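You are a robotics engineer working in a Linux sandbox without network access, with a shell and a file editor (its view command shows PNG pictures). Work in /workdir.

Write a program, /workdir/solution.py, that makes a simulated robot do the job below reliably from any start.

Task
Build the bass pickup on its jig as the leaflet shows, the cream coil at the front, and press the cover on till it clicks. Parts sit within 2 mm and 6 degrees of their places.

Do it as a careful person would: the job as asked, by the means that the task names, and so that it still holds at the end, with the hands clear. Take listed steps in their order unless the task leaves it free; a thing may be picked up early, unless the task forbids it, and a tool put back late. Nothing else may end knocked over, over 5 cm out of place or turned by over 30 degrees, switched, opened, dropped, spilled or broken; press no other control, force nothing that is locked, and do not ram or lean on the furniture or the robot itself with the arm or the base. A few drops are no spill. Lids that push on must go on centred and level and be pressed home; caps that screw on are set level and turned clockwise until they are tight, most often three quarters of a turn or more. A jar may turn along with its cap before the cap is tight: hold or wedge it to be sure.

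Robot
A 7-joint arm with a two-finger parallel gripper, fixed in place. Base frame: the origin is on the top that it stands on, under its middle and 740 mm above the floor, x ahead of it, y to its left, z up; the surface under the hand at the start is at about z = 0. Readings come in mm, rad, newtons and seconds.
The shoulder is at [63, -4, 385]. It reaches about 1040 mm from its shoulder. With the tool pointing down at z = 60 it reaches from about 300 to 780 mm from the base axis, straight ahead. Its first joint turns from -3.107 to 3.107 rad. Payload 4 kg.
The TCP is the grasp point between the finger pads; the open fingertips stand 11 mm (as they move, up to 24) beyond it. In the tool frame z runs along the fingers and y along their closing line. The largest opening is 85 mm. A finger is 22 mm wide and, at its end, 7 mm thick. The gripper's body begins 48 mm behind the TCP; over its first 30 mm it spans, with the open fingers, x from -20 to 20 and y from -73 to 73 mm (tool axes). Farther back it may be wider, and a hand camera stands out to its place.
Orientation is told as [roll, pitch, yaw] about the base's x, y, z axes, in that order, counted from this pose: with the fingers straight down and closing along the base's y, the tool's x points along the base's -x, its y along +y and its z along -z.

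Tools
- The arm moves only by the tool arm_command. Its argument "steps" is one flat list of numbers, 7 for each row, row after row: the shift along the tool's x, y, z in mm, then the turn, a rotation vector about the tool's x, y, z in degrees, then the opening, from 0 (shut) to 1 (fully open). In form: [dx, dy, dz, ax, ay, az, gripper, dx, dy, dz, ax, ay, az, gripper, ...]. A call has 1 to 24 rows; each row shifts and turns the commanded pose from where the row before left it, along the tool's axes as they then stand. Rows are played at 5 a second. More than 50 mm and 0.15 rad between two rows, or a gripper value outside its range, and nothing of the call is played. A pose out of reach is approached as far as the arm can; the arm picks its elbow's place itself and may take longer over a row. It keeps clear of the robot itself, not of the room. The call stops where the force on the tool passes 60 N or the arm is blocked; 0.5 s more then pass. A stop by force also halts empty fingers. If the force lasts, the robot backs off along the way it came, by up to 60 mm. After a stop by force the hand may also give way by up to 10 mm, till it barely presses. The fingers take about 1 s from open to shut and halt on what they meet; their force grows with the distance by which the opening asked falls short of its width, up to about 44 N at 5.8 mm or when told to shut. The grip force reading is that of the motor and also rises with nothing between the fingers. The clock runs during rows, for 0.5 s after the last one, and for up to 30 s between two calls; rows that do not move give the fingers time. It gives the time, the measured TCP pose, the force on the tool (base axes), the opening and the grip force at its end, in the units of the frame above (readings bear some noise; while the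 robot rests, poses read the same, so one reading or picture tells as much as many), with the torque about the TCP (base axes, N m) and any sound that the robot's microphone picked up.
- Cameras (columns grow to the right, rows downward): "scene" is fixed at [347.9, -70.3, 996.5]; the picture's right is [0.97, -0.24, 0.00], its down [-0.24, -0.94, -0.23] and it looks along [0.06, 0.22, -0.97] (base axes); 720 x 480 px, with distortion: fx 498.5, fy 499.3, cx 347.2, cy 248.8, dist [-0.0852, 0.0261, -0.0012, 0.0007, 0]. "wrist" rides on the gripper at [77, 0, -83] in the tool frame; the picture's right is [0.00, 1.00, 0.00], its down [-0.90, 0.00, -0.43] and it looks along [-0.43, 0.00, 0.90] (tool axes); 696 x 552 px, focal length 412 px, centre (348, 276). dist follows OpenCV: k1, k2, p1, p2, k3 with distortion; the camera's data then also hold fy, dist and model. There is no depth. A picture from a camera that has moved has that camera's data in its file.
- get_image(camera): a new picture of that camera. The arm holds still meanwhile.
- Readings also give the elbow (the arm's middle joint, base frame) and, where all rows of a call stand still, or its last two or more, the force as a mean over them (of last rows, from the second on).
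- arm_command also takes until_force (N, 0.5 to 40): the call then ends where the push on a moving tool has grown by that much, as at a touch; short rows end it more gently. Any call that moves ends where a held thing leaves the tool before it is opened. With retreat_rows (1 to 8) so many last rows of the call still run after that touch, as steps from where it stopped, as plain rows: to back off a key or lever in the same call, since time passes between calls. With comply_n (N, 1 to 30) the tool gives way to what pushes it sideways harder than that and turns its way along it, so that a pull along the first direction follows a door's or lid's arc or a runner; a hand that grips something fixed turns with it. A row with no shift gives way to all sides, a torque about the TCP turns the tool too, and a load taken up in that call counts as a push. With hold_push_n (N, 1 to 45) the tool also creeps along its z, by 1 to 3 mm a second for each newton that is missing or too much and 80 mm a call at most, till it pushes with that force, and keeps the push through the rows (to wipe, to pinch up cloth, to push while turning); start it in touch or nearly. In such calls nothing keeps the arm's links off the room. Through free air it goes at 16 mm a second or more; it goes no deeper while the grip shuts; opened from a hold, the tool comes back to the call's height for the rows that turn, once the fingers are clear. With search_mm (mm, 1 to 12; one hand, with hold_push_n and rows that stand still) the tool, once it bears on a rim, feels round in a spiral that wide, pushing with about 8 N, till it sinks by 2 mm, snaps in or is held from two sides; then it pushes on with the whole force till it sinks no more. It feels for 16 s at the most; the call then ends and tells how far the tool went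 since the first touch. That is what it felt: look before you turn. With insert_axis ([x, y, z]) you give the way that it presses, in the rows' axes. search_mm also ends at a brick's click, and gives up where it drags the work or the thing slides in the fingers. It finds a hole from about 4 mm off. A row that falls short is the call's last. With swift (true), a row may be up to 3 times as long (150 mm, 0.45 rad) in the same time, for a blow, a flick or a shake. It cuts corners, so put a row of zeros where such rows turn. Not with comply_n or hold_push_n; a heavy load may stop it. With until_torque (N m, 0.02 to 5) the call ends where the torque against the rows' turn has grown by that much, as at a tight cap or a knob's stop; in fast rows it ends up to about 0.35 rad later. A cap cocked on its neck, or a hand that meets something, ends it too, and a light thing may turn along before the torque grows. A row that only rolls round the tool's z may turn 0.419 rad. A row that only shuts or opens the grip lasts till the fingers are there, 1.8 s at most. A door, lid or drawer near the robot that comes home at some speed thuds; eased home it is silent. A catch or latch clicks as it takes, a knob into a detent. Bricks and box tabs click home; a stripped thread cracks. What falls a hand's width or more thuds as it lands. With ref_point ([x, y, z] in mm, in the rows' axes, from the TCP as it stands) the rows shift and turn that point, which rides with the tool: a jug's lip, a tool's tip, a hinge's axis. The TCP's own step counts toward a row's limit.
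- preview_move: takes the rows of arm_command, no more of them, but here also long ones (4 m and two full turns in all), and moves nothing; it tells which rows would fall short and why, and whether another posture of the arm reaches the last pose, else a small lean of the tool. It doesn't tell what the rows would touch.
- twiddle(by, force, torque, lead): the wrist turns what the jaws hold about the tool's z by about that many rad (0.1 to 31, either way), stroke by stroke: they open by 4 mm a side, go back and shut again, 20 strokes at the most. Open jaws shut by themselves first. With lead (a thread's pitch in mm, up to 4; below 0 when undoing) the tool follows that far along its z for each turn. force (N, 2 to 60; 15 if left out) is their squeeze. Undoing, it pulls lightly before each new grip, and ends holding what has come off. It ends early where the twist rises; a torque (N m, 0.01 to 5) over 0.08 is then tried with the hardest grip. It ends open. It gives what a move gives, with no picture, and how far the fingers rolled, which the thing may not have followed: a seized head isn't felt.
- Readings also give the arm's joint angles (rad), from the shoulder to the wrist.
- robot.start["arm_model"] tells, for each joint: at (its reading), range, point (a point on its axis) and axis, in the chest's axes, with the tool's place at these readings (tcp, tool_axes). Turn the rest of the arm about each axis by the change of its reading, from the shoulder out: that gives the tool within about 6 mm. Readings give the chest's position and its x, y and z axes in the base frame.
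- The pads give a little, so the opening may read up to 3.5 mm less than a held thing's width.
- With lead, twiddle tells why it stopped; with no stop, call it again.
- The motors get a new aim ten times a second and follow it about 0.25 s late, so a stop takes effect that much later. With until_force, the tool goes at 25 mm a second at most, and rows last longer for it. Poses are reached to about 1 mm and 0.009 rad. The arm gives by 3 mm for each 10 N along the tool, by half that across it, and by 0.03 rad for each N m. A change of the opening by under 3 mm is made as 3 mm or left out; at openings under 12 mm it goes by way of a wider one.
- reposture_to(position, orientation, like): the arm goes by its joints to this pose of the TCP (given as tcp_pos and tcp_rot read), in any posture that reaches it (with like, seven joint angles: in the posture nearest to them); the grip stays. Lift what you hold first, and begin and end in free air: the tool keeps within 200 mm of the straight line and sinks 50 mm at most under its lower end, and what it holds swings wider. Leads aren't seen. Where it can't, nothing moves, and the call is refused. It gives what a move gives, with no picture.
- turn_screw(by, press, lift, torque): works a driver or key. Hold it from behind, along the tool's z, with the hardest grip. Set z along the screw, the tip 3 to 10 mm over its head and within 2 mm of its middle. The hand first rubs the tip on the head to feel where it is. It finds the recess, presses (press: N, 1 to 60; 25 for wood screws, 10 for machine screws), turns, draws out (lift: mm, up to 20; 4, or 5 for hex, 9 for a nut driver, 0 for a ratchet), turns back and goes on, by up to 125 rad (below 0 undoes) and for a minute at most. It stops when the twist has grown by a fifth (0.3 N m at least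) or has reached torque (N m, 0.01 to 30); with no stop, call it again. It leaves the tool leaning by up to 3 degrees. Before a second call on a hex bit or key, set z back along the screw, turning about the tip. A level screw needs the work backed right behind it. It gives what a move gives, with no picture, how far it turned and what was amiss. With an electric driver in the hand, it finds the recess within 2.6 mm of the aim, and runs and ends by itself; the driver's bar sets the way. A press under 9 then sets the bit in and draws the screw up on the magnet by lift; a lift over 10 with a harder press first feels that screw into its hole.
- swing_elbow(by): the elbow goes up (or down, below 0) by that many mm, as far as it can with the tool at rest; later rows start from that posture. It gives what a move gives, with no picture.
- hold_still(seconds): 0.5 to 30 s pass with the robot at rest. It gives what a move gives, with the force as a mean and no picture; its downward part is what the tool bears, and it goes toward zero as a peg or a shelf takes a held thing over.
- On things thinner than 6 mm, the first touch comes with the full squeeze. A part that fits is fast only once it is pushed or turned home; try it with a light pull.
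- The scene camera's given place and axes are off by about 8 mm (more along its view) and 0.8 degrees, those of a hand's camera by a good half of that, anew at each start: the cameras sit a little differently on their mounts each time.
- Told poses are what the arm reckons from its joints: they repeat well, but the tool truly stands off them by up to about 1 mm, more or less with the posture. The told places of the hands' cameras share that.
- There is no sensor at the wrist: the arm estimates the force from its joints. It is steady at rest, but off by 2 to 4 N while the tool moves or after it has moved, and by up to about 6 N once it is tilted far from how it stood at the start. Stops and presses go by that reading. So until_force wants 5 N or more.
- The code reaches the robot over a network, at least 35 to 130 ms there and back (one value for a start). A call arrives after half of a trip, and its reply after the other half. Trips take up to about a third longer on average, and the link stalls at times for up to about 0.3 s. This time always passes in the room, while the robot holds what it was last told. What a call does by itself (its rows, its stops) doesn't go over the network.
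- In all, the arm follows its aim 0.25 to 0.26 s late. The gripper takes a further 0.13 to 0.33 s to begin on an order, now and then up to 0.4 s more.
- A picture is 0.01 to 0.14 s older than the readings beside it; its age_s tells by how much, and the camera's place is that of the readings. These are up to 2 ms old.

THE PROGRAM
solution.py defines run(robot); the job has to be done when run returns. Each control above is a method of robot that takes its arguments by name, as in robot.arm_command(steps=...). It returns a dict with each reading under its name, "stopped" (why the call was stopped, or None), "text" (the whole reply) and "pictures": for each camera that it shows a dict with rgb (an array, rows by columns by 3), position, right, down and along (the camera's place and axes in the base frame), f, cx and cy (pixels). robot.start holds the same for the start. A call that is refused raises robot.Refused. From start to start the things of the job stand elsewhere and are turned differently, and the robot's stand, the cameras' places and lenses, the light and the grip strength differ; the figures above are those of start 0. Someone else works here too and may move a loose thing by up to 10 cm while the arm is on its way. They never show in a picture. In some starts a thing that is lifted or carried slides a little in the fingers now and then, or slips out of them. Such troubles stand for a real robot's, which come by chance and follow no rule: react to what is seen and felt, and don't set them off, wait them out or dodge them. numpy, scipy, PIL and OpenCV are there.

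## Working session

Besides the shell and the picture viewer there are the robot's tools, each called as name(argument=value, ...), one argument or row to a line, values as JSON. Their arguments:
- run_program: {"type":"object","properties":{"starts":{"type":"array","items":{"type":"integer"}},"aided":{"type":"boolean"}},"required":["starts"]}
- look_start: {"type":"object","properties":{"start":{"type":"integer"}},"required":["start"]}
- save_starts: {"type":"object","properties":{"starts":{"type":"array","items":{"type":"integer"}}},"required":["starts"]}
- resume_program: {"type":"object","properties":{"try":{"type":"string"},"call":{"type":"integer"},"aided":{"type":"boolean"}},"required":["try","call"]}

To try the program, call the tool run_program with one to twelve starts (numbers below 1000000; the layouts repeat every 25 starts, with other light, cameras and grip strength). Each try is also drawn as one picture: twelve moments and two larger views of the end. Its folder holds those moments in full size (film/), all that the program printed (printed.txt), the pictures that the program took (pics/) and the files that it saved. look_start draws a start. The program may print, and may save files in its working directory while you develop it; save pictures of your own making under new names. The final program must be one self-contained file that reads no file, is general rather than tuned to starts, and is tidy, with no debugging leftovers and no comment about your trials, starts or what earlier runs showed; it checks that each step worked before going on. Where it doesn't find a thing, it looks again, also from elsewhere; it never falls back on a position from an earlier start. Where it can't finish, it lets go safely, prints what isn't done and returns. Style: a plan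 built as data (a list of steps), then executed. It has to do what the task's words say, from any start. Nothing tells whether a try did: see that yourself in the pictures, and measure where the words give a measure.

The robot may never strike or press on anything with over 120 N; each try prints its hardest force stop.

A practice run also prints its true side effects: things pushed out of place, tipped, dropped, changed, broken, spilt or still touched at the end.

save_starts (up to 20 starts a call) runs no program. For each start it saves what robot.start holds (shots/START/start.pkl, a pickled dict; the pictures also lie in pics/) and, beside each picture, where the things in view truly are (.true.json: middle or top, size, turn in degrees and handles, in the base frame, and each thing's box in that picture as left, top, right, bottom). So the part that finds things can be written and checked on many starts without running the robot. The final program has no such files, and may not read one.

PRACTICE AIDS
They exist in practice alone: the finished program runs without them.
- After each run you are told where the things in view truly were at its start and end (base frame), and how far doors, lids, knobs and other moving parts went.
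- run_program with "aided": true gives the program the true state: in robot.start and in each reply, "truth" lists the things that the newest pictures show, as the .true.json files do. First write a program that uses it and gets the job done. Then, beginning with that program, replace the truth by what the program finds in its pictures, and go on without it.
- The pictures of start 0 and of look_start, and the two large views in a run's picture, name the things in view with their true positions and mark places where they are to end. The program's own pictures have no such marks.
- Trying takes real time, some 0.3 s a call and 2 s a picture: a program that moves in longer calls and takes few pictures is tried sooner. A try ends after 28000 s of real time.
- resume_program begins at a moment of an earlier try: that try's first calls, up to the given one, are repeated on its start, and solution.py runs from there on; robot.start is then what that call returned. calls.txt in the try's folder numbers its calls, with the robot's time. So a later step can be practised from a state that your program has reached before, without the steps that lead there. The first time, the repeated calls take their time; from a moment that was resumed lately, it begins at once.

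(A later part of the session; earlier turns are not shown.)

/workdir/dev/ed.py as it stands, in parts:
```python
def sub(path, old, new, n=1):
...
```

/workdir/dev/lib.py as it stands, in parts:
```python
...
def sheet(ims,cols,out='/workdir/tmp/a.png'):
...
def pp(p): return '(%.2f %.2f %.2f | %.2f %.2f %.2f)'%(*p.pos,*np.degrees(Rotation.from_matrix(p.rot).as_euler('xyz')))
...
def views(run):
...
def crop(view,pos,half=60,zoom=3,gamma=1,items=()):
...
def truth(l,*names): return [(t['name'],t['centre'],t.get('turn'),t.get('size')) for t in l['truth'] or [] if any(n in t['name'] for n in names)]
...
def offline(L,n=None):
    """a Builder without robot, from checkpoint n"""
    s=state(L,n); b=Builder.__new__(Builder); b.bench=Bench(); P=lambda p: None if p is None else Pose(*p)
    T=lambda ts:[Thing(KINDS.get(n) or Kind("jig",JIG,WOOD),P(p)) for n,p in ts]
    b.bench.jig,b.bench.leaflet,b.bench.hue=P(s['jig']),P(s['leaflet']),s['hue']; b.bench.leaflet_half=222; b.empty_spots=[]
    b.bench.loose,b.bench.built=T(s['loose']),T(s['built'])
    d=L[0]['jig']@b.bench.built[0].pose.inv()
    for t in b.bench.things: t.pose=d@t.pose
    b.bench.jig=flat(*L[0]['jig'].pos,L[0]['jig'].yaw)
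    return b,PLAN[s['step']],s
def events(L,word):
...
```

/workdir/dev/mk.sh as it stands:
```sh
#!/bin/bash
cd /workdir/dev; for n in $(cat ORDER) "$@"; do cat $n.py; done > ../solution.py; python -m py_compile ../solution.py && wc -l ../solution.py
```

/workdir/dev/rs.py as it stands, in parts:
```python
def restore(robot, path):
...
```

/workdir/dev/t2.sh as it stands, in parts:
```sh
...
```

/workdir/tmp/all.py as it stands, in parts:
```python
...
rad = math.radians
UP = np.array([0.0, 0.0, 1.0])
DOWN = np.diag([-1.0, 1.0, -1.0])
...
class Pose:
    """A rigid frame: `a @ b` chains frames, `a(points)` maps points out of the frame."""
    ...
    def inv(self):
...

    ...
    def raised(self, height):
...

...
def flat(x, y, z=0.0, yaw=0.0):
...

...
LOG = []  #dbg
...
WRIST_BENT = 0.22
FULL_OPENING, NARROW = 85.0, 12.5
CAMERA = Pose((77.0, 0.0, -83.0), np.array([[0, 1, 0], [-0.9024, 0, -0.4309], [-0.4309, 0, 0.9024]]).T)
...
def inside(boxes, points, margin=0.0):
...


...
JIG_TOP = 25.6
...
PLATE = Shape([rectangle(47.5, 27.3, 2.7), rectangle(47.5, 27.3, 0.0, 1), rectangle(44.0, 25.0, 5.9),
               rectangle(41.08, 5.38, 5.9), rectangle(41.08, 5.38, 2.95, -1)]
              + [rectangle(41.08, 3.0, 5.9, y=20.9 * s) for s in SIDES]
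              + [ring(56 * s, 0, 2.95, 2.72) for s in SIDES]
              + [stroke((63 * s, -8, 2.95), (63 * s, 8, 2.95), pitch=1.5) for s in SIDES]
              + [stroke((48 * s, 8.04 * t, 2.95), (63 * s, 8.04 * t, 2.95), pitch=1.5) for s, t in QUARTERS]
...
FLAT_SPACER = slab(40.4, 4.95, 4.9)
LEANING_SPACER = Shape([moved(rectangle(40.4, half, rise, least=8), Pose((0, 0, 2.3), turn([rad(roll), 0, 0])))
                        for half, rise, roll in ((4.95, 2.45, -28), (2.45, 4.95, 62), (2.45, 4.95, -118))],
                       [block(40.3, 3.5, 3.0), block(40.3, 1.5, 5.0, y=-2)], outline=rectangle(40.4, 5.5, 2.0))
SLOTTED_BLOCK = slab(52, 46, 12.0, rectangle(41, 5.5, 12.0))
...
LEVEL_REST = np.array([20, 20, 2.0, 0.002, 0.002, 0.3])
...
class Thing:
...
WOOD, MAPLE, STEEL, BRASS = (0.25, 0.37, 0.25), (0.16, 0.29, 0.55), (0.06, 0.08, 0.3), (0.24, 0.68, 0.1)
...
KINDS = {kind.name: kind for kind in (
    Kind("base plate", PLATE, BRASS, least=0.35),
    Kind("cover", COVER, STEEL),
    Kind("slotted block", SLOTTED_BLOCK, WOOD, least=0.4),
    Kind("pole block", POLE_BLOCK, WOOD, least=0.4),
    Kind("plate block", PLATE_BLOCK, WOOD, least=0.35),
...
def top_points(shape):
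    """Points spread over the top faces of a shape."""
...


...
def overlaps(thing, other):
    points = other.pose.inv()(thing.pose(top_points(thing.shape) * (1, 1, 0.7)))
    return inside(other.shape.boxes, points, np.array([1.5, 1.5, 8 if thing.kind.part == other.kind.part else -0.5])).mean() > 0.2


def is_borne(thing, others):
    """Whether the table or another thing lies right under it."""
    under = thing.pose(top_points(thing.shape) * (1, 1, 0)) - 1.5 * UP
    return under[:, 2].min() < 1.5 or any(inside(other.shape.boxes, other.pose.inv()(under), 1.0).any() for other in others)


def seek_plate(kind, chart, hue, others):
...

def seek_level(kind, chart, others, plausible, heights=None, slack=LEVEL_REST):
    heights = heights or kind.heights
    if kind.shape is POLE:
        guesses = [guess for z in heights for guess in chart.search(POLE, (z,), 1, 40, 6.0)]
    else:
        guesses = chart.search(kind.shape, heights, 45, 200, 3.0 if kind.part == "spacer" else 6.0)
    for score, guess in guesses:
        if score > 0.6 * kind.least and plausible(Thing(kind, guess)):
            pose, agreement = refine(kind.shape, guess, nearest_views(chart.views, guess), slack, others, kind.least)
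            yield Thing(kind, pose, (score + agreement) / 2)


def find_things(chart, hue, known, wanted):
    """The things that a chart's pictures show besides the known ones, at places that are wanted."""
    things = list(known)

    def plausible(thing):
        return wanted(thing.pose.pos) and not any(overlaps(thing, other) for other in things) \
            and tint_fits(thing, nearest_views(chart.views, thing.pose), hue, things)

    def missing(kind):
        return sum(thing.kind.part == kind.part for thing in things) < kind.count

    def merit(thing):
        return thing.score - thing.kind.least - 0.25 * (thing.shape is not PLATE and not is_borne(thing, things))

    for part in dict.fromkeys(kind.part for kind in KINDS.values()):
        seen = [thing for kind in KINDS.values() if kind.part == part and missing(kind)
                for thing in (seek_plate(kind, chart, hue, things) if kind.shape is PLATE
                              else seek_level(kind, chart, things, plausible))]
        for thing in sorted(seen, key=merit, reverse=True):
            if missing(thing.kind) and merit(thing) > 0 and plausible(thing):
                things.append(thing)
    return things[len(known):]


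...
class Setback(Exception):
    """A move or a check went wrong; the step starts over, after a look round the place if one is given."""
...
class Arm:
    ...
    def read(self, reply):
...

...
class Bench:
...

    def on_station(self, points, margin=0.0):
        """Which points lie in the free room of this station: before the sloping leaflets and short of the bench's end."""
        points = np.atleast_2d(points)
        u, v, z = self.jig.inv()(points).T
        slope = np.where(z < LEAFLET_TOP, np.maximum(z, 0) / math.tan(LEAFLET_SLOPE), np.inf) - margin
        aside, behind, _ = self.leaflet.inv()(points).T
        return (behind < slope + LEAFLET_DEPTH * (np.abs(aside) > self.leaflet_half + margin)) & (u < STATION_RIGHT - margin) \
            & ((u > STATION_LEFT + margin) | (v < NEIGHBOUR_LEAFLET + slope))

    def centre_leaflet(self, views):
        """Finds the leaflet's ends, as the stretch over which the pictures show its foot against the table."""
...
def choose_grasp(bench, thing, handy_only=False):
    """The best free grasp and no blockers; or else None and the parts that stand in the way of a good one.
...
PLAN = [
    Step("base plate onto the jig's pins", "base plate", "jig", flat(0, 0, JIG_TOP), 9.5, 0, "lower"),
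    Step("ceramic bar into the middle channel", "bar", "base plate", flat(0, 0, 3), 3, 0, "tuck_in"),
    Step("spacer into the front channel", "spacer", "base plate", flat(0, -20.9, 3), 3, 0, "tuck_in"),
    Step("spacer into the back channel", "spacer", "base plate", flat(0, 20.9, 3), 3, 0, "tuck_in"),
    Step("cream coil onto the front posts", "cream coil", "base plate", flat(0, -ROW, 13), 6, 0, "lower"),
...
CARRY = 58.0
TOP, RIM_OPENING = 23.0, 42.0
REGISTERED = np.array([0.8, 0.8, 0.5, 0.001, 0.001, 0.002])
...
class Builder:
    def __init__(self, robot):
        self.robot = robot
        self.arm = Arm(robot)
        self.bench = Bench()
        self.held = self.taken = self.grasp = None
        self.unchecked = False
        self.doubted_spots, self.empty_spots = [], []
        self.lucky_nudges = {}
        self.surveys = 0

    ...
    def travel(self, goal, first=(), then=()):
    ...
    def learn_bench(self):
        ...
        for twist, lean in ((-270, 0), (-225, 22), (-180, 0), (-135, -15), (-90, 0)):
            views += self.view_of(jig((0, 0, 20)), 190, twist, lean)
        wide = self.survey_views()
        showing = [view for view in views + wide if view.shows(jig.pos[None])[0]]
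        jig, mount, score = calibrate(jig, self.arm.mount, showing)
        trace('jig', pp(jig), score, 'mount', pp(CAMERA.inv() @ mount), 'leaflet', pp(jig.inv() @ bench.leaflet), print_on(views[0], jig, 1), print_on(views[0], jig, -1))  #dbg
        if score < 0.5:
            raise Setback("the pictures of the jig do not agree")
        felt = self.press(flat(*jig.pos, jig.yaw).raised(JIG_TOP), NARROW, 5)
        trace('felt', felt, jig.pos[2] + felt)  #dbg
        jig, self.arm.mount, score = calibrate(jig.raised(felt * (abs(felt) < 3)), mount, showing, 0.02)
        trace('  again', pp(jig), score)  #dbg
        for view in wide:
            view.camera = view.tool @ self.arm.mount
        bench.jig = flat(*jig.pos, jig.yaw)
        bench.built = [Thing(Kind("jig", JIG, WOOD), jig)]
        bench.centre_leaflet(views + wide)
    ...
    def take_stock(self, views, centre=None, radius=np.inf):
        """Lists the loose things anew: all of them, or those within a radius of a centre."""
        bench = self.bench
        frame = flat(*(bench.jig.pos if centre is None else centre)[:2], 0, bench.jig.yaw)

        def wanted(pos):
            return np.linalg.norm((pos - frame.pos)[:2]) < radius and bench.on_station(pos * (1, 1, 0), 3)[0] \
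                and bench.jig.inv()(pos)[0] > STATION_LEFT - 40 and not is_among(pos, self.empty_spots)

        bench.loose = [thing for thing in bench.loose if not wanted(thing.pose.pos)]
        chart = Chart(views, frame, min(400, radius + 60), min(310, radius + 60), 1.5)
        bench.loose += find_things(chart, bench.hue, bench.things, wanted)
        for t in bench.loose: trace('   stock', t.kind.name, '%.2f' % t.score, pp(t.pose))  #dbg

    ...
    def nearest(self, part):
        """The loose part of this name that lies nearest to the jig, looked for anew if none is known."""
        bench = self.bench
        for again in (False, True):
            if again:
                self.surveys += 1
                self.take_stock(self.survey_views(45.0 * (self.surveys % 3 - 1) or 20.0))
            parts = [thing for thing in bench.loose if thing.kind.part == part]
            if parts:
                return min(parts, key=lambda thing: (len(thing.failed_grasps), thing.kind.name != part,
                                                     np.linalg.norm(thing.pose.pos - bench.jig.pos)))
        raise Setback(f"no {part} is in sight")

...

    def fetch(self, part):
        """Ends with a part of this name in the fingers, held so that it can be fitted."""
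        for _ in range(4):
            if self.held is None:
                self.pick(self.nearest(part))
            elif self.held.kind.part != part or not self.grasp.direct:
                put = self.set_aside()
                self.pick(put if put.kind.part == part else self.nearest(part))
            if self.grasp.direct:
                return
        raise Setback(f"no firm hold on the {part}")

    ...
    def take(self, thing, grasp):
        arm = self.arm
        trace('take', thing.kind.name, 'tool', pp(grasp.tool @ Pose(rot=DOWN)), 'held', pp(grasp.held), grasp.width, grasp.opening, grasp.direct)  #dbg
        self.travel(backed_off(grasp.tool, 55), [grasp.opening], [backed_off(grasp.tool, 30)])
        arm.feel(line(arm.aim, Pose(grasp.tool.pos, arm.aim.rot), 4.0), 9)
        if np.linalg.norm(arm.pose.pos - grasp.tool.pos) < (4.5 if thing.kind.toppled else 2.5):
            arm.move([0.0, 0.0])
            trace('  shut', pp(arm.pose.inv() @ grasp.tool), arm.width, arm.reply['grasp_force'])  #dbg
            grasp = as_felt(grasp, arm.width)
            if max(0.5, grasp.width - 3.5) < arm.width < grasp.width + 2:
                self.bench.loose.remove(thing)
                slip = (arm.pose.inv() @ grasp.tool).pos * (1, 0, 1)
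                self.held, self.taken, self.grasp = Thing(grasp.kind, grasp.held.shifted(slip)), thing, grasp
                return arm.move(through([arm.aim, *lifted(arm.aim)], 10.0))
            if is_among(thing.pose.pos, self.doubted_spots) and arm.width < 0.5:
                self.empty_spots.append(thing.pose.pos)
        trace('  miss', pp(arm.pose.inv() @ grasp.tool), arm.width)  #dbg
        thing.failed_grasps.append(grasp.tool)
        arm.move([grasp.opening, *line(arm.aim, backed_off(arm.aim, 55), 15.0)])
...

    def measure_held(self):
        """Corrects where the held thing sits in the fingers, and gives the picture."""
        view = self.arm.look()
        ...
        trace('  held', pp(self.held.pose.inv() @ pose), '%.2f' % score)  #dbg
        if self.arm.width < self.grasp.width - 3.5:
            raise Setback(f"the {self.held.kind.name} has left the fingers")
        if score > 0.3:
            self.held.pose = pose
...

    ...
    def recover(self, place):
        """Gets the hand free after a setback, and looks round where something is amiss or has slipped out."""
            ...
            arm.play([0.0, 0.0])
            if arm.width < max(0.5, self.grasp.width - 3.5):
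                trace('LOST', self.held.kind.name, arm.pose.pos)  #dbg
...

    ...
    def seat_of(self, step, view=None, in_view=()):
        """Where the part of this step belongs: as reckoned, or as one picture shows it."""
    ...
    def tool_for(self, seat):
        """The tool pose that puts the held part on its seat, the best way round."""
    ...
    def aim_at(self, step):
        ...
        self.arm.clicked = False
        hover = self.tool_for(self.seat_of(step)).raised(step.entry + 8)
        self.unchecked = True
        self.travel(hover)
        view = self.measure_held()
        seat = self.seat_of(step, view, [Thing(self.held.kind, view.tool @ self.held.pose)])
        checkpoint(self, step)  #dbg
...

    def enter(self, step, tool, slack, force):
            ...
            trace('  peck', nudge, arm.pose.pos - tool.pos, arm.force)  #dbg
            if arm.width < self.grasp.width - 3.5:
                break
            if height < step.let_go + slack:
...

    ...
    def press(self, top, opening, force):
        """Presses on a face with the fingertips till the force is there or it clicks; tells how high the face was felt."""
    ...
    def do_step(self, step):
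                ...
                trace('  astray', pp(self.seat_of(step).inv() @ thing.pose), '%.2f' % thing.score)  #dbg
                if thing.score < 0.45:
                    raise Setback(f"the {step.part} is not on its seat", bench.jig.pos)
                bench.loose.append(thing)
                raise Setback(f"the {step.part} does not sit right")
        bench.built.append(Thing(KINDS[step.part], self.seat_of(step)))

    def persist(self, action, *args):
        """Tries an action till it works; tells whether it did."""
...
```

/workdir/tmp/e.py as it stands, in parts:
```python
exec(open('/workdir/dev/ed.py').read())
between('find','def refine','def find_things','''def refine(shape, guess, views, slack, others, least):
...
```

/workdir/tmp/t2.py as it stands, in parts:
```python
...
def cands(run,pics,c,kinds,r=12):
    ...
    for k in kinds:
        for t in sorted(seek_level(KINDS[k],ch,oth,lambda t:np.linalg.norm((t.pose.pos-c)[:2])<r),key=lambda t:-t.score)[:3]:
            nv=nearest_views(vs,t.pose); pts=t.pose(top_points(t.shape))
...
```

View /workdir/tmp/a.png

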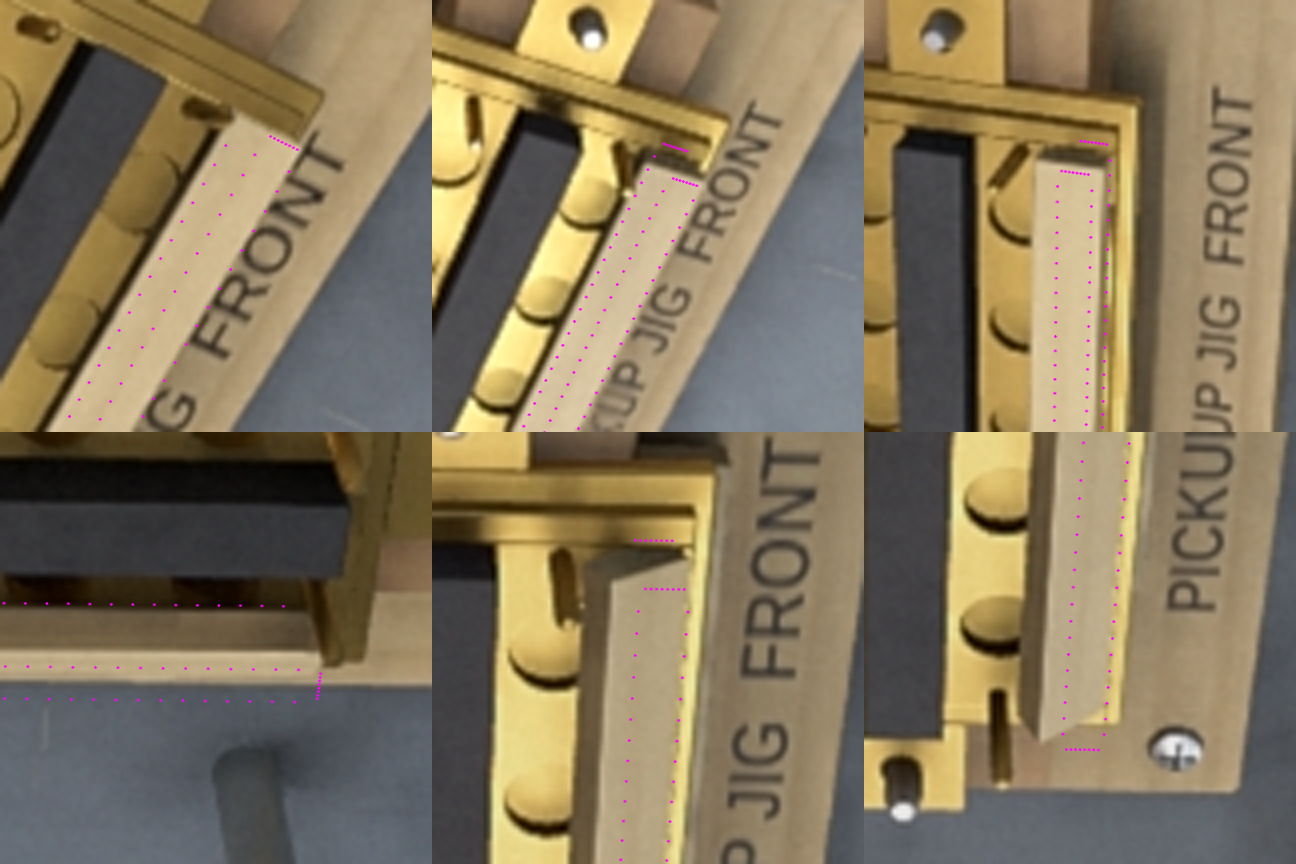

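```bash
cd /workdir && cat dev/ed.py && cat > tmp/ed1.py <<'E'
exec(open('/workdir/dev/ed.py').read())
sub('find','''    under = thing.pose(top_points(thing.shape) * (1, 1, 0)) - 1.5 * UP
    return under[:, 2].min() < 1.5 or any(inside(other.shape.boxes, other.pose.inv()(under), 1.0).any() for other in others)
''','''    under = thing.pose(top_points(thing.shape) * (1, 1, 0)) - 1.5 * UP
    return under[:, 2].min() < 1.5 or any(inside(other.shape.boxes, other.pose.inv()(under), 1.0).any() for other in others
                                          if thing.shape is not LEANING_SPACER or other.shape in (SLOTTED_BLOCK, PLATE))
''')
sub('find','"""Whether the table or another thing lies right under it."""','"""Whether the table or another thing lies right under it; only in a slot can a spacer lean."""')
sub('find','''def seek_level(kind, chart, others, plausible, heights=None, slack=LEVEL_REST):
    heights = heights or kind.heights
''','''def seek_level(kind, chart, others, plausible, heights, slack=LEVEL_REST):
''')
sub('find','''def find_things(chart, hue, known, wanted):
    """The things that a chart's pictures show besides the known ones, at places that are wanted."""
''','''def find_things(chart, hue, known, wanted, perches):
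    """The things that a chart's pictures show besides the known ones, at places that are wanted.

    perches gives, for a part's name, further heights at which to seek it.
    """
''')
sub('find','else seek_level(kind, chart, things, plausible))]','else seek_level(kind, chart, things, plausible, kind.heights + perches.get(part, ())))]')
sub('job','bench.loose += find_things(chart, bench.hue, bench.things, wanted)','bench.loose += find_things(chart, bench.hue, bench.things, wanted, self.perches)')
sub('job','''        self.unchecked = False
        self.doubted_spots''','''        self.unchecked = False
        self.perches = {}
        self.doubted_spots''')
sub('job','''        hover = self.tool_for(self.seat_of(step)).raised(step.entry + 8)
        self.unchecked = True
        self.travel(hover)
        view = self.measure_held()
''','''        seat = self.seat_of(step)
        self.unchecked, self.perches = True, {step.part: (seat.pos[2], seat.pos[2] + step.entry)}
        self.travel(self.tool_for(seat).raised(step.entry + 8))
        view = self.measure_held()
        if not self.holds_firmly():
            raise Setback(f"the {step.part} has shifted in the fingers")
''')
sub('job','''        bench.built.append(Thing(KINDS[step.part], self.seat_of(step)))
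''','''        bench.built.append(Thing(KINDS[step.part], self.seat_of(step)))
        self.perches = {}
''')
sub('job','''                return min(parts, key=lambda thing: (len(thing.failed_grasps), thing.kind.name != part,
                                                     np.linalg.norm(thing.pose.pos - bench.jig.pos)))
''','''                return min(parts, key=lambda thing: (not bench.on_work(thing), len(thing.failed_grasps),
                                                     thing.kind.name != part, np.linalg.norm(thing.pose.pos - bench.jig.pos)))
''')
sub('job','"""The loose part of this name that lies nearest to the jig, looked for anew if none is known."""','"""The loose part of this name to take next, first any that lies on the work; looked for anew if none is known."""')
sub('bench','''    def on_station(self''','''    def on_work(self, thing):
        return (np.abs(self.jig.inv()(thing.pose.pos) - (0, 0, 50)) < (70, 35, 28)).all()

    def on_station(self''')
sub('job','''    def fetch(self, part):''','''    def holds_firmly(self):
        return self.grasp.direct and self.arm.width > self.grasp.width - 3.5

    def fetch(self, part):''')
sub('job','''            elif self.held.kind.part != part or not self.grasp.direct:''','''            elif self.held.kind.part != part or not self.holds_firmly():''')
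sub('job','''            if self.grasp.direct:
                return
''','''            if self.holds_firmly():
                return
''')
sub('job','''        if self.arm.width < self.grasp.width - 3.5:
            raise Setback(f"the {self.held.kind.name} has left the fingers")''','''        if self.arm.width < EMPTY:
            raise Setback(f"the {self.held.kind.name} has left the fingers")''')
sub('job','if arm.width < max(0.5, self.grasp.width - 3.5):','if arm.width < EMPTY:')
sub('job','if max(0.5, grasp.width - 3.5) < arm.width','if max(EMPTY, grasp.width - 3.5) < arm.width')
sub('job','and arm.width < 0.5:','and arm.width < EMPTY:')
sub('job','''            if arm.width < self.grasp.width - 3.5:
                break''','''            if not self.holds_firmly():
                break''')
sub('kin','FULL_OPENING, NARROW = 85.0, 12.5','FULL_OPENING, NARROW, EMPTY = 85.0, 12.5, 0.5')
sub('job','felt = self.press(flat(*jig.pos, jig.yaw).raised(JIG_TOP), NARROW, 5)','felt = self.press(flat(*jig.pos, jig.yaw).raised(JIG_TOP), NARROW, 5) - TIP_ALLOWANCE')
sub('job','TOP, RIM_OPENING = 23.0, 42.0','TOP, RIM_OPENING, TIP_ALLOWANCE = 23.0, 42.0, 1.0')
sub('job','''                if thing.score < 0.45:
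                    raise Setback(f"the {step.part} is not on its seat", bench.jig.pos)''','''                if thing.score < 0.45 or step.part == "spacer":
                    self.unchecked = True
                    raise Setback(f"the {step.part} is not on its seat", bench.jig.pos)''')
E
python tmp/ed1.py && sed -i 's/b.empty_spots=\[\]$/b.empty_spots=[]; b.perches={}/' dev/lib.py && sed -i 's/seek_level(KINDS\[k\],ch,oth,lambda t:np.linalg.norm((t.pose.pos-c)\[:2\])<r)/seek_level(KINDS[k],ch,oth,lambda t:np.linalg.norm((t.pose.pos-c)[:2])<r,KINDS[k].heights)/' tmp/t2.py && cat > tmp/t5.py <<'E'
exec(open('/workdir/dev/lib.py').read())
V,L=views('024_start52'); b,step,s=offline(L,97); jig=L[0]['jig']
seat=b.seat_of(step); b.perches={step.part:(seat.pos[2],seat.pos[2]+step.entry)}
import builtins
trace=lambda *a: print(*a) if 'spacer' in str(a) else None
for a in (33,42,46,50):
    t0=time.time(); b.take_stock(V[a:a+4],jig.pos*(1,1,0),150); print(a,time.time()-t0)
    for t in b.bench.loose:
        if t.kind.part=='spacer' and np.linalg.norm(t.pose.pos-jig.pos)<100:
            g,bl=choose_grasp(b.bench,t); print('   ',t.kind.name,pp(seat.inv()@t.pose),b.bench.on_work(t),g and (pp(jig.inv()@g.tool@Pose(rot=DOWN)),g.width,g.kind.name),bl)
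E
python tmp/t5.py
```

```text
def sub(path, old, new, n=1):
    path='/workdir/dev/'+path+('' if path.endswith('.py') else '.py')
    s=open(path).read(); assert s.count(old)>=1, (path, old); assert n==0 or s.count(old)==1, ('many',path,old)
    open(path,'w').write(s.replace(old,new))
def between(path, a, b, new):
    path='/workdir/dev/'+path+('' if path.endswith('.py') else '.py')
    s=open(path).read(); i=s.index(a); j=s.index(b,i+1) if b else len(s)
    open(path,'w').write(s[:i]+new+s[j:])
   stock spacer 1.00 (321.08 -323.72 9.39 | -0.04 0.03 -80.77)
   stock leaning spacer 0.77 (211.81 -519.84 32.44 | 0.00 0.00 -90.45)
33 21.947802543640137
    leaning spacer (-0.08 2.71 3.15 | 0.00 0.00 -0.50) True ('(-0.15 -26.19 43.25 | 0.00 0.00 -90.50)', 80.8, 'leaning spacer') []
   stock spacer 1.00 (321.08 -323.72 9.39 | -0.04 0.03 -80.77)
   stock leaning spacer 0.75 (211.33 -520.62 32.04 | 0.00 0.00 89.97)
42 23.40211248397827
    leaning spacer (0.70 2.22 2.74 | 0.00 0.00 179.91) True ('(0.69 -26.68 42.84 | 0.00 0.00 -90.09)', 80.8, 'leaning spacer') []
   stock spacer 1.00 (321.08 -323.72 9.39 | -0.04 0.03 -80.77)
   stock flat spacer 0.68 (210.69 -520.02 29.22 | 0.00 0.00 -90.03)
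46 24.04820942878723
    flat spacer (0.09 1.59 -0.07 | 0.00 0.00 -0.09) True ('(0.08 -27.71 42.58 | 0.00 -16.00 -90.09)', 80.8, 'flat spacer') []
   stock spacer 1.00 (321.08 -323.72 9.39 | -0.04 0.03 -80.77)
   stock leaning spacer 0.71 (211.42 -520.91 32.23 | 0.00 0.00 90.03)
50 21.544954299926758
    leaning spacer (0.99 2.32 2.94 | 0.00 0.00 179.97) True ('(0.99 -26.58 43.04 | 0.00 0.00 -90.03)', 80.8, 'leaning spacer') []
```

```bash
cd /workdir && cat dev/rs.py dev/x1.py; ls runs/024_start52/ | tr '\n' ' '; cat > tmp/t2b.py <<'E'
exec(open('/workdir/tmp/t2.py').read().split("SP=(")[0])
V,L=views('023_start31'); print(truth(L[10],'spacer','block','base plate'),truth(L[16],'spacer','block','base plate'))
for n,c,t,s in {str(x):x for l in L[:19] for x in truth(l,'spacer')}.values(): cands('023_start31',None,c,('spacer','flat spacer','leaning spacer'))
E
python tmp/t2b.py
```

```text
def restore(robot, path):
    s = pickle.load(open(path, 'rb'))
    robot = Spy(robot)
    b = Builder(robot)
    P = lambda p: None if p is None else Pose(*p)
    T = lambda ts: [Thing(KINDS.get(n) or Kind("jig", JIG, WOOD), P(p)) for n, p in ts]
    b.bench.jig, b.bench.leaflet, b.bench.hue = P(s['jig']), P(s['leaflet']), s['hue']
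    b.bench.leaflet_half = LEAFLET_HALF + 10
    b.arm.mount, b.arm.aim, b.arm.opening = P(s['mount']), P(s['aim']), s['opening']
    b.bench.loose, b.bench.built = T(s['loose']), T(s['built'])
    b.held = (T(s['held']) or [None])[0]
    g = s['grasp']
    b.grasp = g and Grasp(P(g[0]), P(g[1]), KINDS[g[2]], *g[3:])
    robot.n = int(path.split('_')[-1][:-4])
    return b, s['step'], P(s['tool'])


def run(robot):
    import glob
    b, k, tool = restore(robot, max(glob.glob('/workdir/runs/017_start0/state_*.pkl'), key=lambda p: int(p.split('_')[-1][:-4])))
    step, arm = PLAN[k], b.arm
    seat, tool = b.aim_at(step)
    keys = set(arm.reply)
    b.lower(step, seat, tool, 1.5)
    for k in range(10):
        arm.move([arm.aim.raised(-2)] * 2)
        trace('  push', arm.pose.pos - tool.pos, arm.force, {k: v for k, v in arm.reply.items() if k not in keys})
    trace(arm.reply['text'])
    b.let_go(4.5)
    b.is_seated(step, KINDS['cover'], b.look_at_work(True))
    pickle.dump(LOG, open('log.pkl', 'wb'))
calls.txt film film.png log.pkl pics printed.txt solution.py state_117.pkl state_71.pkl state_84.pkl state_97.pkl trace.txt [('pickup base plate', [548.0, -458.0, 26.0], None, [126.0, 55.0, 19.0]), ('maple spacer', [519.0, -120.0, 14.0], None, [81.0, 5.0, 10.0]), ('maple spacer', [564.0, -69.0, 14.0], None, [81.0, 5.0, 10.0]), ('plate block', [584.0, -461.0, 8.0], None, [100.0, 36.0, 16.0])] [('pickup base plate', [548.0, -458.0, 26.0], None, [126.0, 55.0, 19.0]), ('maple spacer', [519.0, -120.0, 14.0], None, [81.0, 5.0, 10.0]), ('maple spacer', [564.0, -69.0, 14.0], None, [81.0, 5.0, 10.0]), ('plate block', [584.0, -461.0, 8.0], None, [100.0, 36.0, 16.0])]
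023_start31
   spacer 0.88 (518.76 -119.73 7.21 | 0.00 0.00 -41.89) 4 True [0.16 0.28 0.62] True []
   flat spacer 0.59 (520.38 -117.99 12.39 | 0.00 0.00 -41.91) 4 True [0.19 0.32 0.35] True []
   flat spacer 0.56 (517.60 -122.38 13.79 | 0.00 0.00 -41.83) 4 True [0.22 0.33 0.34] False []
   flat spacer 0.53 (520.36 -117.99 12.38 | 0.00 0.00 -41.92) 4 True [0.19 0.32 0.35] True []
   leaning spacer 0.66 (517.46 -121.06 11.20 | 0.00 0.00 138.15) 4 True [0.16 0.29 0.59] True []
   leaning spacer 0.65 (520.36 -118.30 13.45 | 0.00 0.00 138.15) 4 False [0.27 0.37 0.05] False []
   leaning spacer 0.63 (522.23 -117.19 14.05 | 0.00 0.00 -41.93) 4 True [0.2  0.34 0.15] False []
023_start31
   spacer 0.90 (564.17 -69.07 7.15 | 0.00 0.00 -41.82) 4 True [0.16 0.29 0.54] True []
   spacer 0.61 (562.08 -54.02 0.52 | 0.00 0.00 -41.83) 4 False [0.27 0.36 0.21] True ['slotted block']
   flat spacer 0.63 (567.19 -67.44 14.63 | 0.00 0.00 -41.82) 4 False [0.22 0.34 0.13] False []
   flat spacer 0.56 (562.58 -71.03 12.52 | 0.00 0.00 -41.84) 4 True [0.2  0.32 0.27] True []
   flat spacer 0.55 (565.07 -59.80 12.25 | 0.00 0.00 -41.83) 4 False [0.27 0.35 0.07] True []
   leaning spacer 0.71 (571.13 -63.56 10.95 | 0.00 0.00 138.14) 4 False [0.26 0.34 0.13] True []
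   leaning spacer 0.69 (565.16 -67.66 10.94 | 0.00 0.00 -41.83) 4 True [0.16 0.31 0.48] True []
   leaning spacer 0.67 (562.81 -71.30 14.13 | 0.00 0.00 -41.85) 4 False [0.25 0.35 0.16] False []
```

```bash
cd /workdir && cat > tmp/t5.py <<'E'
exec(open('/workdir/dev/lib.py').read())
V,L=views('023_start31'); b,step,s=offline(L)
b.bench.loose=[]; b.bench.built=b.bench.built[:1]
n=next(p for p,_,_ in events(L,'jig'))+1
b.bench.centre_leaflet(V[:n])
_sl=seek_level
def seek_level(kind,*a,**k):
    r=list(_sl(kind,*a,**k))
    if kind.part in('spacer','plate block'): print(kind.name,[('%.2f'%t.score,np.round(t.pose.pos,1).tolist()) for t in sorted(r,key=lambda t:-t.score)[:5]])
    return r
trace=lambda *a: print(*a) if 'spacer' in str(a) or 'block' in str(a) else None
b.take_stock(V[n-12:n])
E
python tmp/t5.py
```

```text
plate block [('0.55', [560.3, -467.5, 0.2]), ('0.52', [600.9, -233.4, -5.5]), ('0.52', [550.5, -83.4, -0.8]), ('0.50', [642.8, -275.4, -5.6]), ('0.49', [531.9, -104.6, 0.1])]
spacer [('0.90', [518.8, -119.7, 7.2]), ('0.89', [564.2, -69.1, 7.2]), ('0.70', [522.3, -122.9, 7.3]), ('0.48', [573.5, -299.8, 10.4]), ('0.48', [605.7, -310.0, 14.6])]
flat spacer [('0.64', [520.4, -118.0, 12.4]), ('0.63', [565.8, -67.1, 12.0]), ('0.61', [517.6, -122.4, 13.8]), ('0.60', [562.5, -71.0, 12.4]), ('0.55', [517.1, -121.7, 12.4])]
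leaning spacer [('0.73', [521.8, -116.8, 13.9]), ('0.71', [564.9, -67.8, 10.8]), ('0.69', [565.0, -67.8, 10.7]), ('0.57', [654.4, -267.1, 5.8]), ('0.54', [569.9, -302.8, 11.9])]
   stock slotted block 0.89 (541.68 -94.56 -1.29 | 0.00 0.00 -41.88)
   stock pole block 0.94 (455.19 -172.28 -1.07 | 0.00 0.00 -45.01)
   stock plate block 0.52 (550.54 -83.40 -0.75 | 0.00 0.00 -41.79)
   stock spacer 0.90 (518.76 -119.73 7.21 | 0.00 0.00 -41.89)
   stock flat spacer 0.63 (565.79 -67.12 12.03 | 0.00 0.00 -41.77)
```

```bash
cd /workdir && cat > tmp/ed1.py <<'E'
exec(open('/workdir/dev/ed.py').read())
sub('find','''    points = other.pose.inv()(thing.pose(top_points(thing.shape) * (1, 1, 0.7)))
''','''    points = other.pose.inv()(thing.pose(top_points(thing.shape) * (1, 1, 0.4 if thing.kind.tint is WOOD else 0.7)))
''')
E
python tmp/ed1.py; cat > dev/x2.py <<'E'

def run(robot):
    builder, k, tool = restore(robot, '/workdir/runs/024_start52/state_97.pkl')
    step = PLAN[k]; seat = builder.seat_of(step)
    builder.unchecked, builder.perches = True, {step.part: (seat.pos[2], seat.pos[2] + step.entry)}
    builder.arm.aim = builder.arm.pose
    try:
        builder.recover(None)
        for step in PLAN[k:k + 2]:
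            trace('DONE' if builder.persist(builder.do_step, step) else 'FAILED', step.text)
    except Exception:
        import traceback; trace(traceback.format_exc())
    pickle.dump(LOG, open('log.pkl', 'wb'))
E
dev/mk.sh rs x2
```

```text
1653 ../solution.py
```

resume_program(
  try="024_start52",
  call=99,
  aided=true,
)

```text
start 52: the program crashed; ended at 201 s after 0 calls; force stops 0; side effects: hb spacer0 is still touched; picture: runs/025_start52/film.png
truly, at the start (base frame, mm): pickup base plate middle [13.0, -687.0, 18.0], turned 31.0 degrees; ceramic bar middle [101.0, -507.0, 5.0], turned 42.0 degrees; maple spacer middle [254.0, -335.0, 14.0], turned -81.0 degrees; cream coil middle [360.0, -708.0, 6.0], turned -131.0 degrees; maple spacer middle [321.0, -324.0, 14.0], turned -81.0 degrees; black coil middle [364.0, -543.0, 6.0], turned -96.0 degrees; pole piece middle [-4.0, -292.0, 12.0], turned 144.0 degrees; pole piece middle [257.0, -633.0, 12.0], turned -131.0 degrees; pole piece middle [150.0, -639.0, 12.0], turned 67.0 degrees; pole piece middle [308.0, -533.0, 12.0], turned -103.0 degrees; pole piece middle [162.0, -290.0, 5.0], turned -180.0 degrees; pole piece middle [389.0, -476.0, 12.0], turned -49.0 degrees; pole piece middle [318.0, -569.0, 12.0], turned -164.0 degrees; pole piece middle [155.0, -562.0, 12.0], turned 159.0 degrees; pickup cover middle [223.0, -746.0, 12.0], turned -70.0 degrees; pole block middle [132.0, -376.0, 8.0], turned -97.0 degrees
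truly, at the end (base frame, mm): pickup base plate middle [231.0, -520.0, 36.0], turned 90.0 degrees; ceramic bar middle [230.0, -520.0, 34.0], turned 90.0 degrees; maple spacer middle [211.0, -520.0, 34.0], turned -90.0 degrees; cream coil middle [360.0, -708.0, 6.0], turned -131.0 degrees; maple spacer middle [321.0, -324.0, 14.0], turned -81.0 degrees; black coil middle [364.0, -543.0, 6.0], turned -96.0 degrees; pole piece middle [-4.0, -292.0, 12.0], turned 144.0 degrees; pole piece middle [257.0, -633.0, 12.0], turned -131.0 degrees; pole piece middle [150.0, -639.0, 12.0], turned 67.0 degrees; pole piece middle [308.0, -533.0, 12.0], turned -103.0 degrees; pole piece middle [162.0, -290.0, 5.0], turned -180.0 degrees; pole piece middle [389.0, -476.0, 12.0], turned -49.0 degrees; pole piece middle [318.0, -569.0, 12.0], turned -164.0 degrees; pole piece middle [155.0, -562.0, 12.0], turned 159.0 degrees; pickup cover middle [223.0, -746.0, 12.0], turned -70.0 degrees; plate block middle [77.0, -637.0, 8.0], turned -72.0 degrees
Traceback (most recent call last):
  File "solution.py", line 1643, in run
    builder, k, tool = restore(robot, '/workdir/runs/024_start52/state_97.pkl')
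                       ~~~~~~~^^^^^^^^^^^^^^^^^^^^^^^^^^^^^^^^^^^^^^^^^^^^^^^^^
  File "solution.py", line 1629, in restore
    b = Builder(robot)
  File "solution.py", line 1159, in __init__
    self.arm = Arm(robot)
               ~~~^^^^^^^
  File "solution.py", line 793, in __init__
    self.mount = self.pose.inv() @ camera_of(robot.start["pictures"]["wrist"])
                                             ~~~~~~~~~~~~~~~~~~~~~~~^^^^^^^^^
KeyError: 'wrist'
```

```bash
cd /workdir && sed -i "s/^    robot = Spy(robot)$/    robot.start['pictures'] = robot.get_image(camera='wrist')['pictures']\n    robot = Spy(robot)/" dev/rs.py && dev/mk.sh rs x2
```

```text
1654 ../solution.py
```

resume_program(
  try="024_start52",
  call=99,
  aided=true,
)

```text
start 52: the program ran to its end; ended at 645 s after 153 calls; force stops 0; side effects: none; picture: runs/026_start52/film.png
truly, at the start (base frame, mm): pickup base plate middle [13.0, -687.0, 18.0], turned 31.0 degrees; ceramic bar middle [101.0, -507.0, 5.0], turned 42.0 degrees; maple spacer middle [254.0, -335.0, 14.0], turned -81.0 degrees; cream coil middle [360.0, -708.0, 6.0], turned -131.0 degrees; maple spacer middle [321.0, -324.0, 14.0], turned -81.0 degrees; black coil middle [364.0, -543.0, 6.0], turned -96.0 degrees; pole piece middle [-4.0, -292.0, 12.0], turned 144.0 degrees; pole piece middle [257.0, -633.0, 12.0], turned -131.0 degrees; pole piece middle [150.0, -639.0, 12.0], turned 67.0 degrees; pole piece middle [308.0, -533.0, 12.0], turned -103.0 degrees; pole piece middle [162.0, -290.0, 5.0], turned -180.0 degrees; pole piece middle [389.0, -476.0, 12.0], turned -49.0 degrees; pole piece middle [318.0, -569.0, 12.0], turned -164.0 degrees; pole piece middle [155.0, -562.0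, 12.0], turned 159.0 degrees; pickup cover middle [223.0, -746.0, 12.0], turned -70.0 degrees; pole block middle [132.0, -376.0, 8.0], turned -97.0 degrees
truly, at the end (base frame, mm): pickup base plate middle [230.0, -520.0, 36.0], turned 90.0 degrees; ceramic bar middle [230.0, -520.0, 34.0], turned 90.0 degrees; maple spacer middle [209.0, -521.0, 34.0], turned -90.0 degrees; cream coil middle [360.0, -708.0, 6.0], turned -131.0 degrees; maple spacer middle [251.0, -521.0, 34.0], turned -90.0 degrees; black coil middle [364.0, -543.0, 6.0], turned -96.0 degrees; pole piece middle [-4.0, -292.0, 12.0], turned 144.0 degrees; pole piece middle [257.0, -633.0, 12.0], turned -131.0 degrees; pole piece middle [150.0, -639.0, 12.0], turned 67.0 degrees; pole piece middle [308.0, -533.0, 12.0], turned -103.0 degrees; pole piece middle [162.0, -290.0, 5.0], turned -180.0 degrees; pole piece middle [318.0, -569.0, 12.0], turned -164.0 degrees; pole piece middle [155.0, -562.0, 12.0], turned 159.0 degrees; pickup cover middle [223.0, -746.0, 12.0], turned -70.0 degrees; slotted block middle [288.0, -329.0, 6.0], turned -81.0 degrees; pole block middle [132.0, -376.0, 8.0], turned -97.0 degrees
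```

```bash
cd /workdir && W=150 X='ckpt\|arm was stopped\|  base\|stock [^sfl]\|stock sl' dev/t2.sh 026 0 3 | head -70
```

```text
LOST spacer [ 201.7 -530.3 60.7]
 stock spacer 1.0 (321.0 -323.7 9.3 | 0 0 -80.7)
 stock lying pole 1.0 (159.9 -290.6 -0.2 | 0 0 -90.7)
 stock flat spacer 0.8 (210.9 -520.4 32.7 | 0 0 -90.4)
#4 again flat spacer [((0.7), '(210.0 -518.0 32.7 | 0 0 89.6)', ), ((0.3), '(214.5 -520.6 32.7 | 0 0 79.5)', )]
take flat spacer tool (201.9 -518.0 48.2 | 0 58.0 179.6) 80.8 85 F
 ! 113 253.7 stopped in row 2: the held thing left the tool [] {}
 short stopped in row 2: the held thing left the tool [-9.6 -2.6 5.99] [-1.9 1.3 -0.2 1.4 -0.9 1.0 2.59]
 ! 114 254.8 stopped in row 4: the held thing left the tool [] {}
 short stopped in row 4: the held thing left the tool [ 1.2 0.6 -25. ] [-1.9 1.2 -0.2 1.4 -0.9 1.0 2.56]
#5 again flat spacer [((0.5), '(207.7 -515.2 32.7 | 0 0 93.3)', ), ((0.4), '(208.1 -519.7 32.7 | 0 0 87.6)', )]
take flat spacer tool (199.6 -515.6 48.2 | 0 58.0 -176.6) 80.8 85 F
 shut (-0.9 -5.8 9.2 | 1.0 0.5 0.2) 0 26.6
 miss (-0.9 -5.8 9.2 | 1.0 0.5 0.2) 0.0
!! the fingers missed the flat spacer
#6 again flat spacer [((0.3), '(214.0 -514.9 32.7 | 0 0 89.8)', )]
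!! the flat spacer is not where it was
 stock spacer 1.0 (321.0 -323.7 9.3 | 0 0 -80.7)
 stock lying pole 1.0 (159.9 -290.6 -0.2 | 0 0 -90.7)
 stock leaning spacer 0.5 (207.3 -520.9 29.4 | 0 0 -89.8)
#11 again leaning spacer []
!! the leaning spacer is not where it was
 stock spacer 1.0 (321.0 -323.7 9.3 | 0 0 -80.7)
 stock lying pole 1.0 (159.9 -290.6 -0.2 | 0 0 -90.7)
 stock leaning spacer 0.6 (208.0 -520.6 31.6 | 0 0 90.0)
#16 again leaning spacer []
take leaning spacer tool (204.0 -520.6 43.1 | 0 0 -179.9) 80.8 85 F
 shut (0.1 -0.3 1.8 | 0 -0.2 -0.1) 80.9 36.6
#17 held (0 0.2 2.7 | 0.9 0 0) 0.54
aside None
 down [-0.2 -0.2 1.95] [-0.7 0.4 1.6]
!! no free place on the table
#18 again leaning spacer [((0.6), '(211.9 -521.0 31.7 | 0 0 89.8)', ), ((0.6), '(211.7 -520.7 31.6 | 0 0 89.9)', )]
take leaning spacer tool (203.9 -521.0 43.2 | 0 0 -0.1) 80.8 85 F
 shut (-0.1 0 1.6 | 0 0.2 0) 80.9 36.1
#19 held (0 -1.1 -3.6 | -1.0 0 0) 0.71
aside None
 down [-0.3 0 3.78] [ 0.8 -0.4 -1.3]
!! no free place on the table
#20 again leaning spacer []
!! the leaning spacer is not where it was
 stock spacer 1.0 (321.0 -323.7 9.3 | 0 0 -80.7)
 stock lying pole 1.0 (159.9 -290.6 -0.2 | 0 0 -90.7)
 stock flat spacer 0.6 (210.7 -520.0 30.5 | 0 0 -89.7)
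#25 again flat spacer [((0.5), '(207.5 -520.5 30.5 | 0 0 90.2)', ), ((0.4), '(207.7 -523.2 30.5 | 0 0 88.1)', )]
take flat spacer tool (199.4 -520.5 45.9 | 0 58.0 -179.7) 80.8 85 F
 shut (1.4 -1.8 11.0 | 0.2 0.3 -0.1) 0 9.7
 miss (1.4 -1.8 11.0 | 0.2 0.3 -0.1) 0.0
!! the fingers missed the flat spacer
#26 again flat spacer []
take flat spacer tool (203.5 -520.5 42.0 | 0 0 -179.7) 80.8 85 F
 shut (0 -0.7 2.7 | 0 -0.2 0.1) 80.9 36.7
#27 held (0 0.6 -3.7 | 4.4 0 0) 0.56
aside (49.9 -480.0 0.6 | 0 0 118.8)
 down [-0.2 -0.1 -2.54] [0. 0.5 1.2]
#28 again flat spacer [((0.8), '(41.8 -484.5 0.6 | 0 0 118.5)', )]
take flat spacer tool (41.8 -484.5 12.1 | 0 0 28.5) 80.8 85 F
 shut (-0.2 0 1.1 | 0 -0.1 0) 80.9 36.4
#29 held (0 -1.3 -0.7 | -0.8 0 0) 0.72
aside (49.9 -480.0 0.6 | 0 0 118.8)
 down [0 -0.4 -0.83] [-1.4 0. 3.5]
#30 again flat spacer [((0.8), '(48.4 -481.5 0.6 | 0 0 118.6)', )]
take flat spacer tool (41.3 -485.4 16.0 | 0 58.0 -151.3) 80.8 85 F
 shut (-0.2 -0.4 0 | 0 0 0.1) 80.9 35.8
#31 held (0 2.2 -1.0 | -0.5 0.1 0) 0.90
aside (29.9 -500.1 0.6 | 0 0 -93.4)
 down [ 0.4 0 -0.17] [-0.2 -0.3 0.9]
#32 again spacer [((0.9), '(27.7 -499.7 0.6 | 0 0 86.7)', ), ((0.8), '(27.7 -499.7 0.6 | 0 0 86.7)', )]
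take spacer tool (27.7 -499.7 30.3 | 0 0 86.7) 4.9 17 T
 shut (0 0.1 0.1 | 0.1 0 -0.2) 4.8 34.3
```

```bash
cd /workdir && cat > tmp/t5.py <<'E'
exec(open('/workdir/dev/lib.py').read())
V,L=views('026'); b,step,s=offline(L); jig=L[0]['jig']
for i in (3,4,5,6,16,17,25,26,27): print(i,[(np.array(c).tolist(),t) for n,c,t,s in truth(L[i],'spacer') if c[2]>20])
sheet([crop(V[i],jig((0,-20,35)),144,1.5,items=it) for i,it in ((4,[(FLAT_SPACER,flat(210,-518,32.7,rad(89.6)))]),(5,[(FLAT_SPACER,flat(207.7,-515.2,32.7,rad(93.3)))]),(6,[]),(16,[(LEANING_SPACER,flat(208,-520.6,31.6,rad(90)))]),(25,[(FLAT_SPACER,flat(207.5,-520.5,30.5,rad(90.2)))]),(26,[]))],3)
E
python tmp/t5.py
```

```text
3 [([211.0, -520.0, 35.0], None)]
4 [([211.0, -520.0, 35.0], None)]
5 [([211.0, -520.0, 34.0], None)]
6 [([211.0, -521.0, 34.0], None)]
16 [([211.0, -521.0, 34.0], None)]
17 [([211.0, -520.0, 90.0], None)]
25 [([211.0, -521.0, 34.0], None)]
26 [([211.0, -520.0, 34.0], None)]
27 [([210.0, -520.0, 89.0], None)]
```

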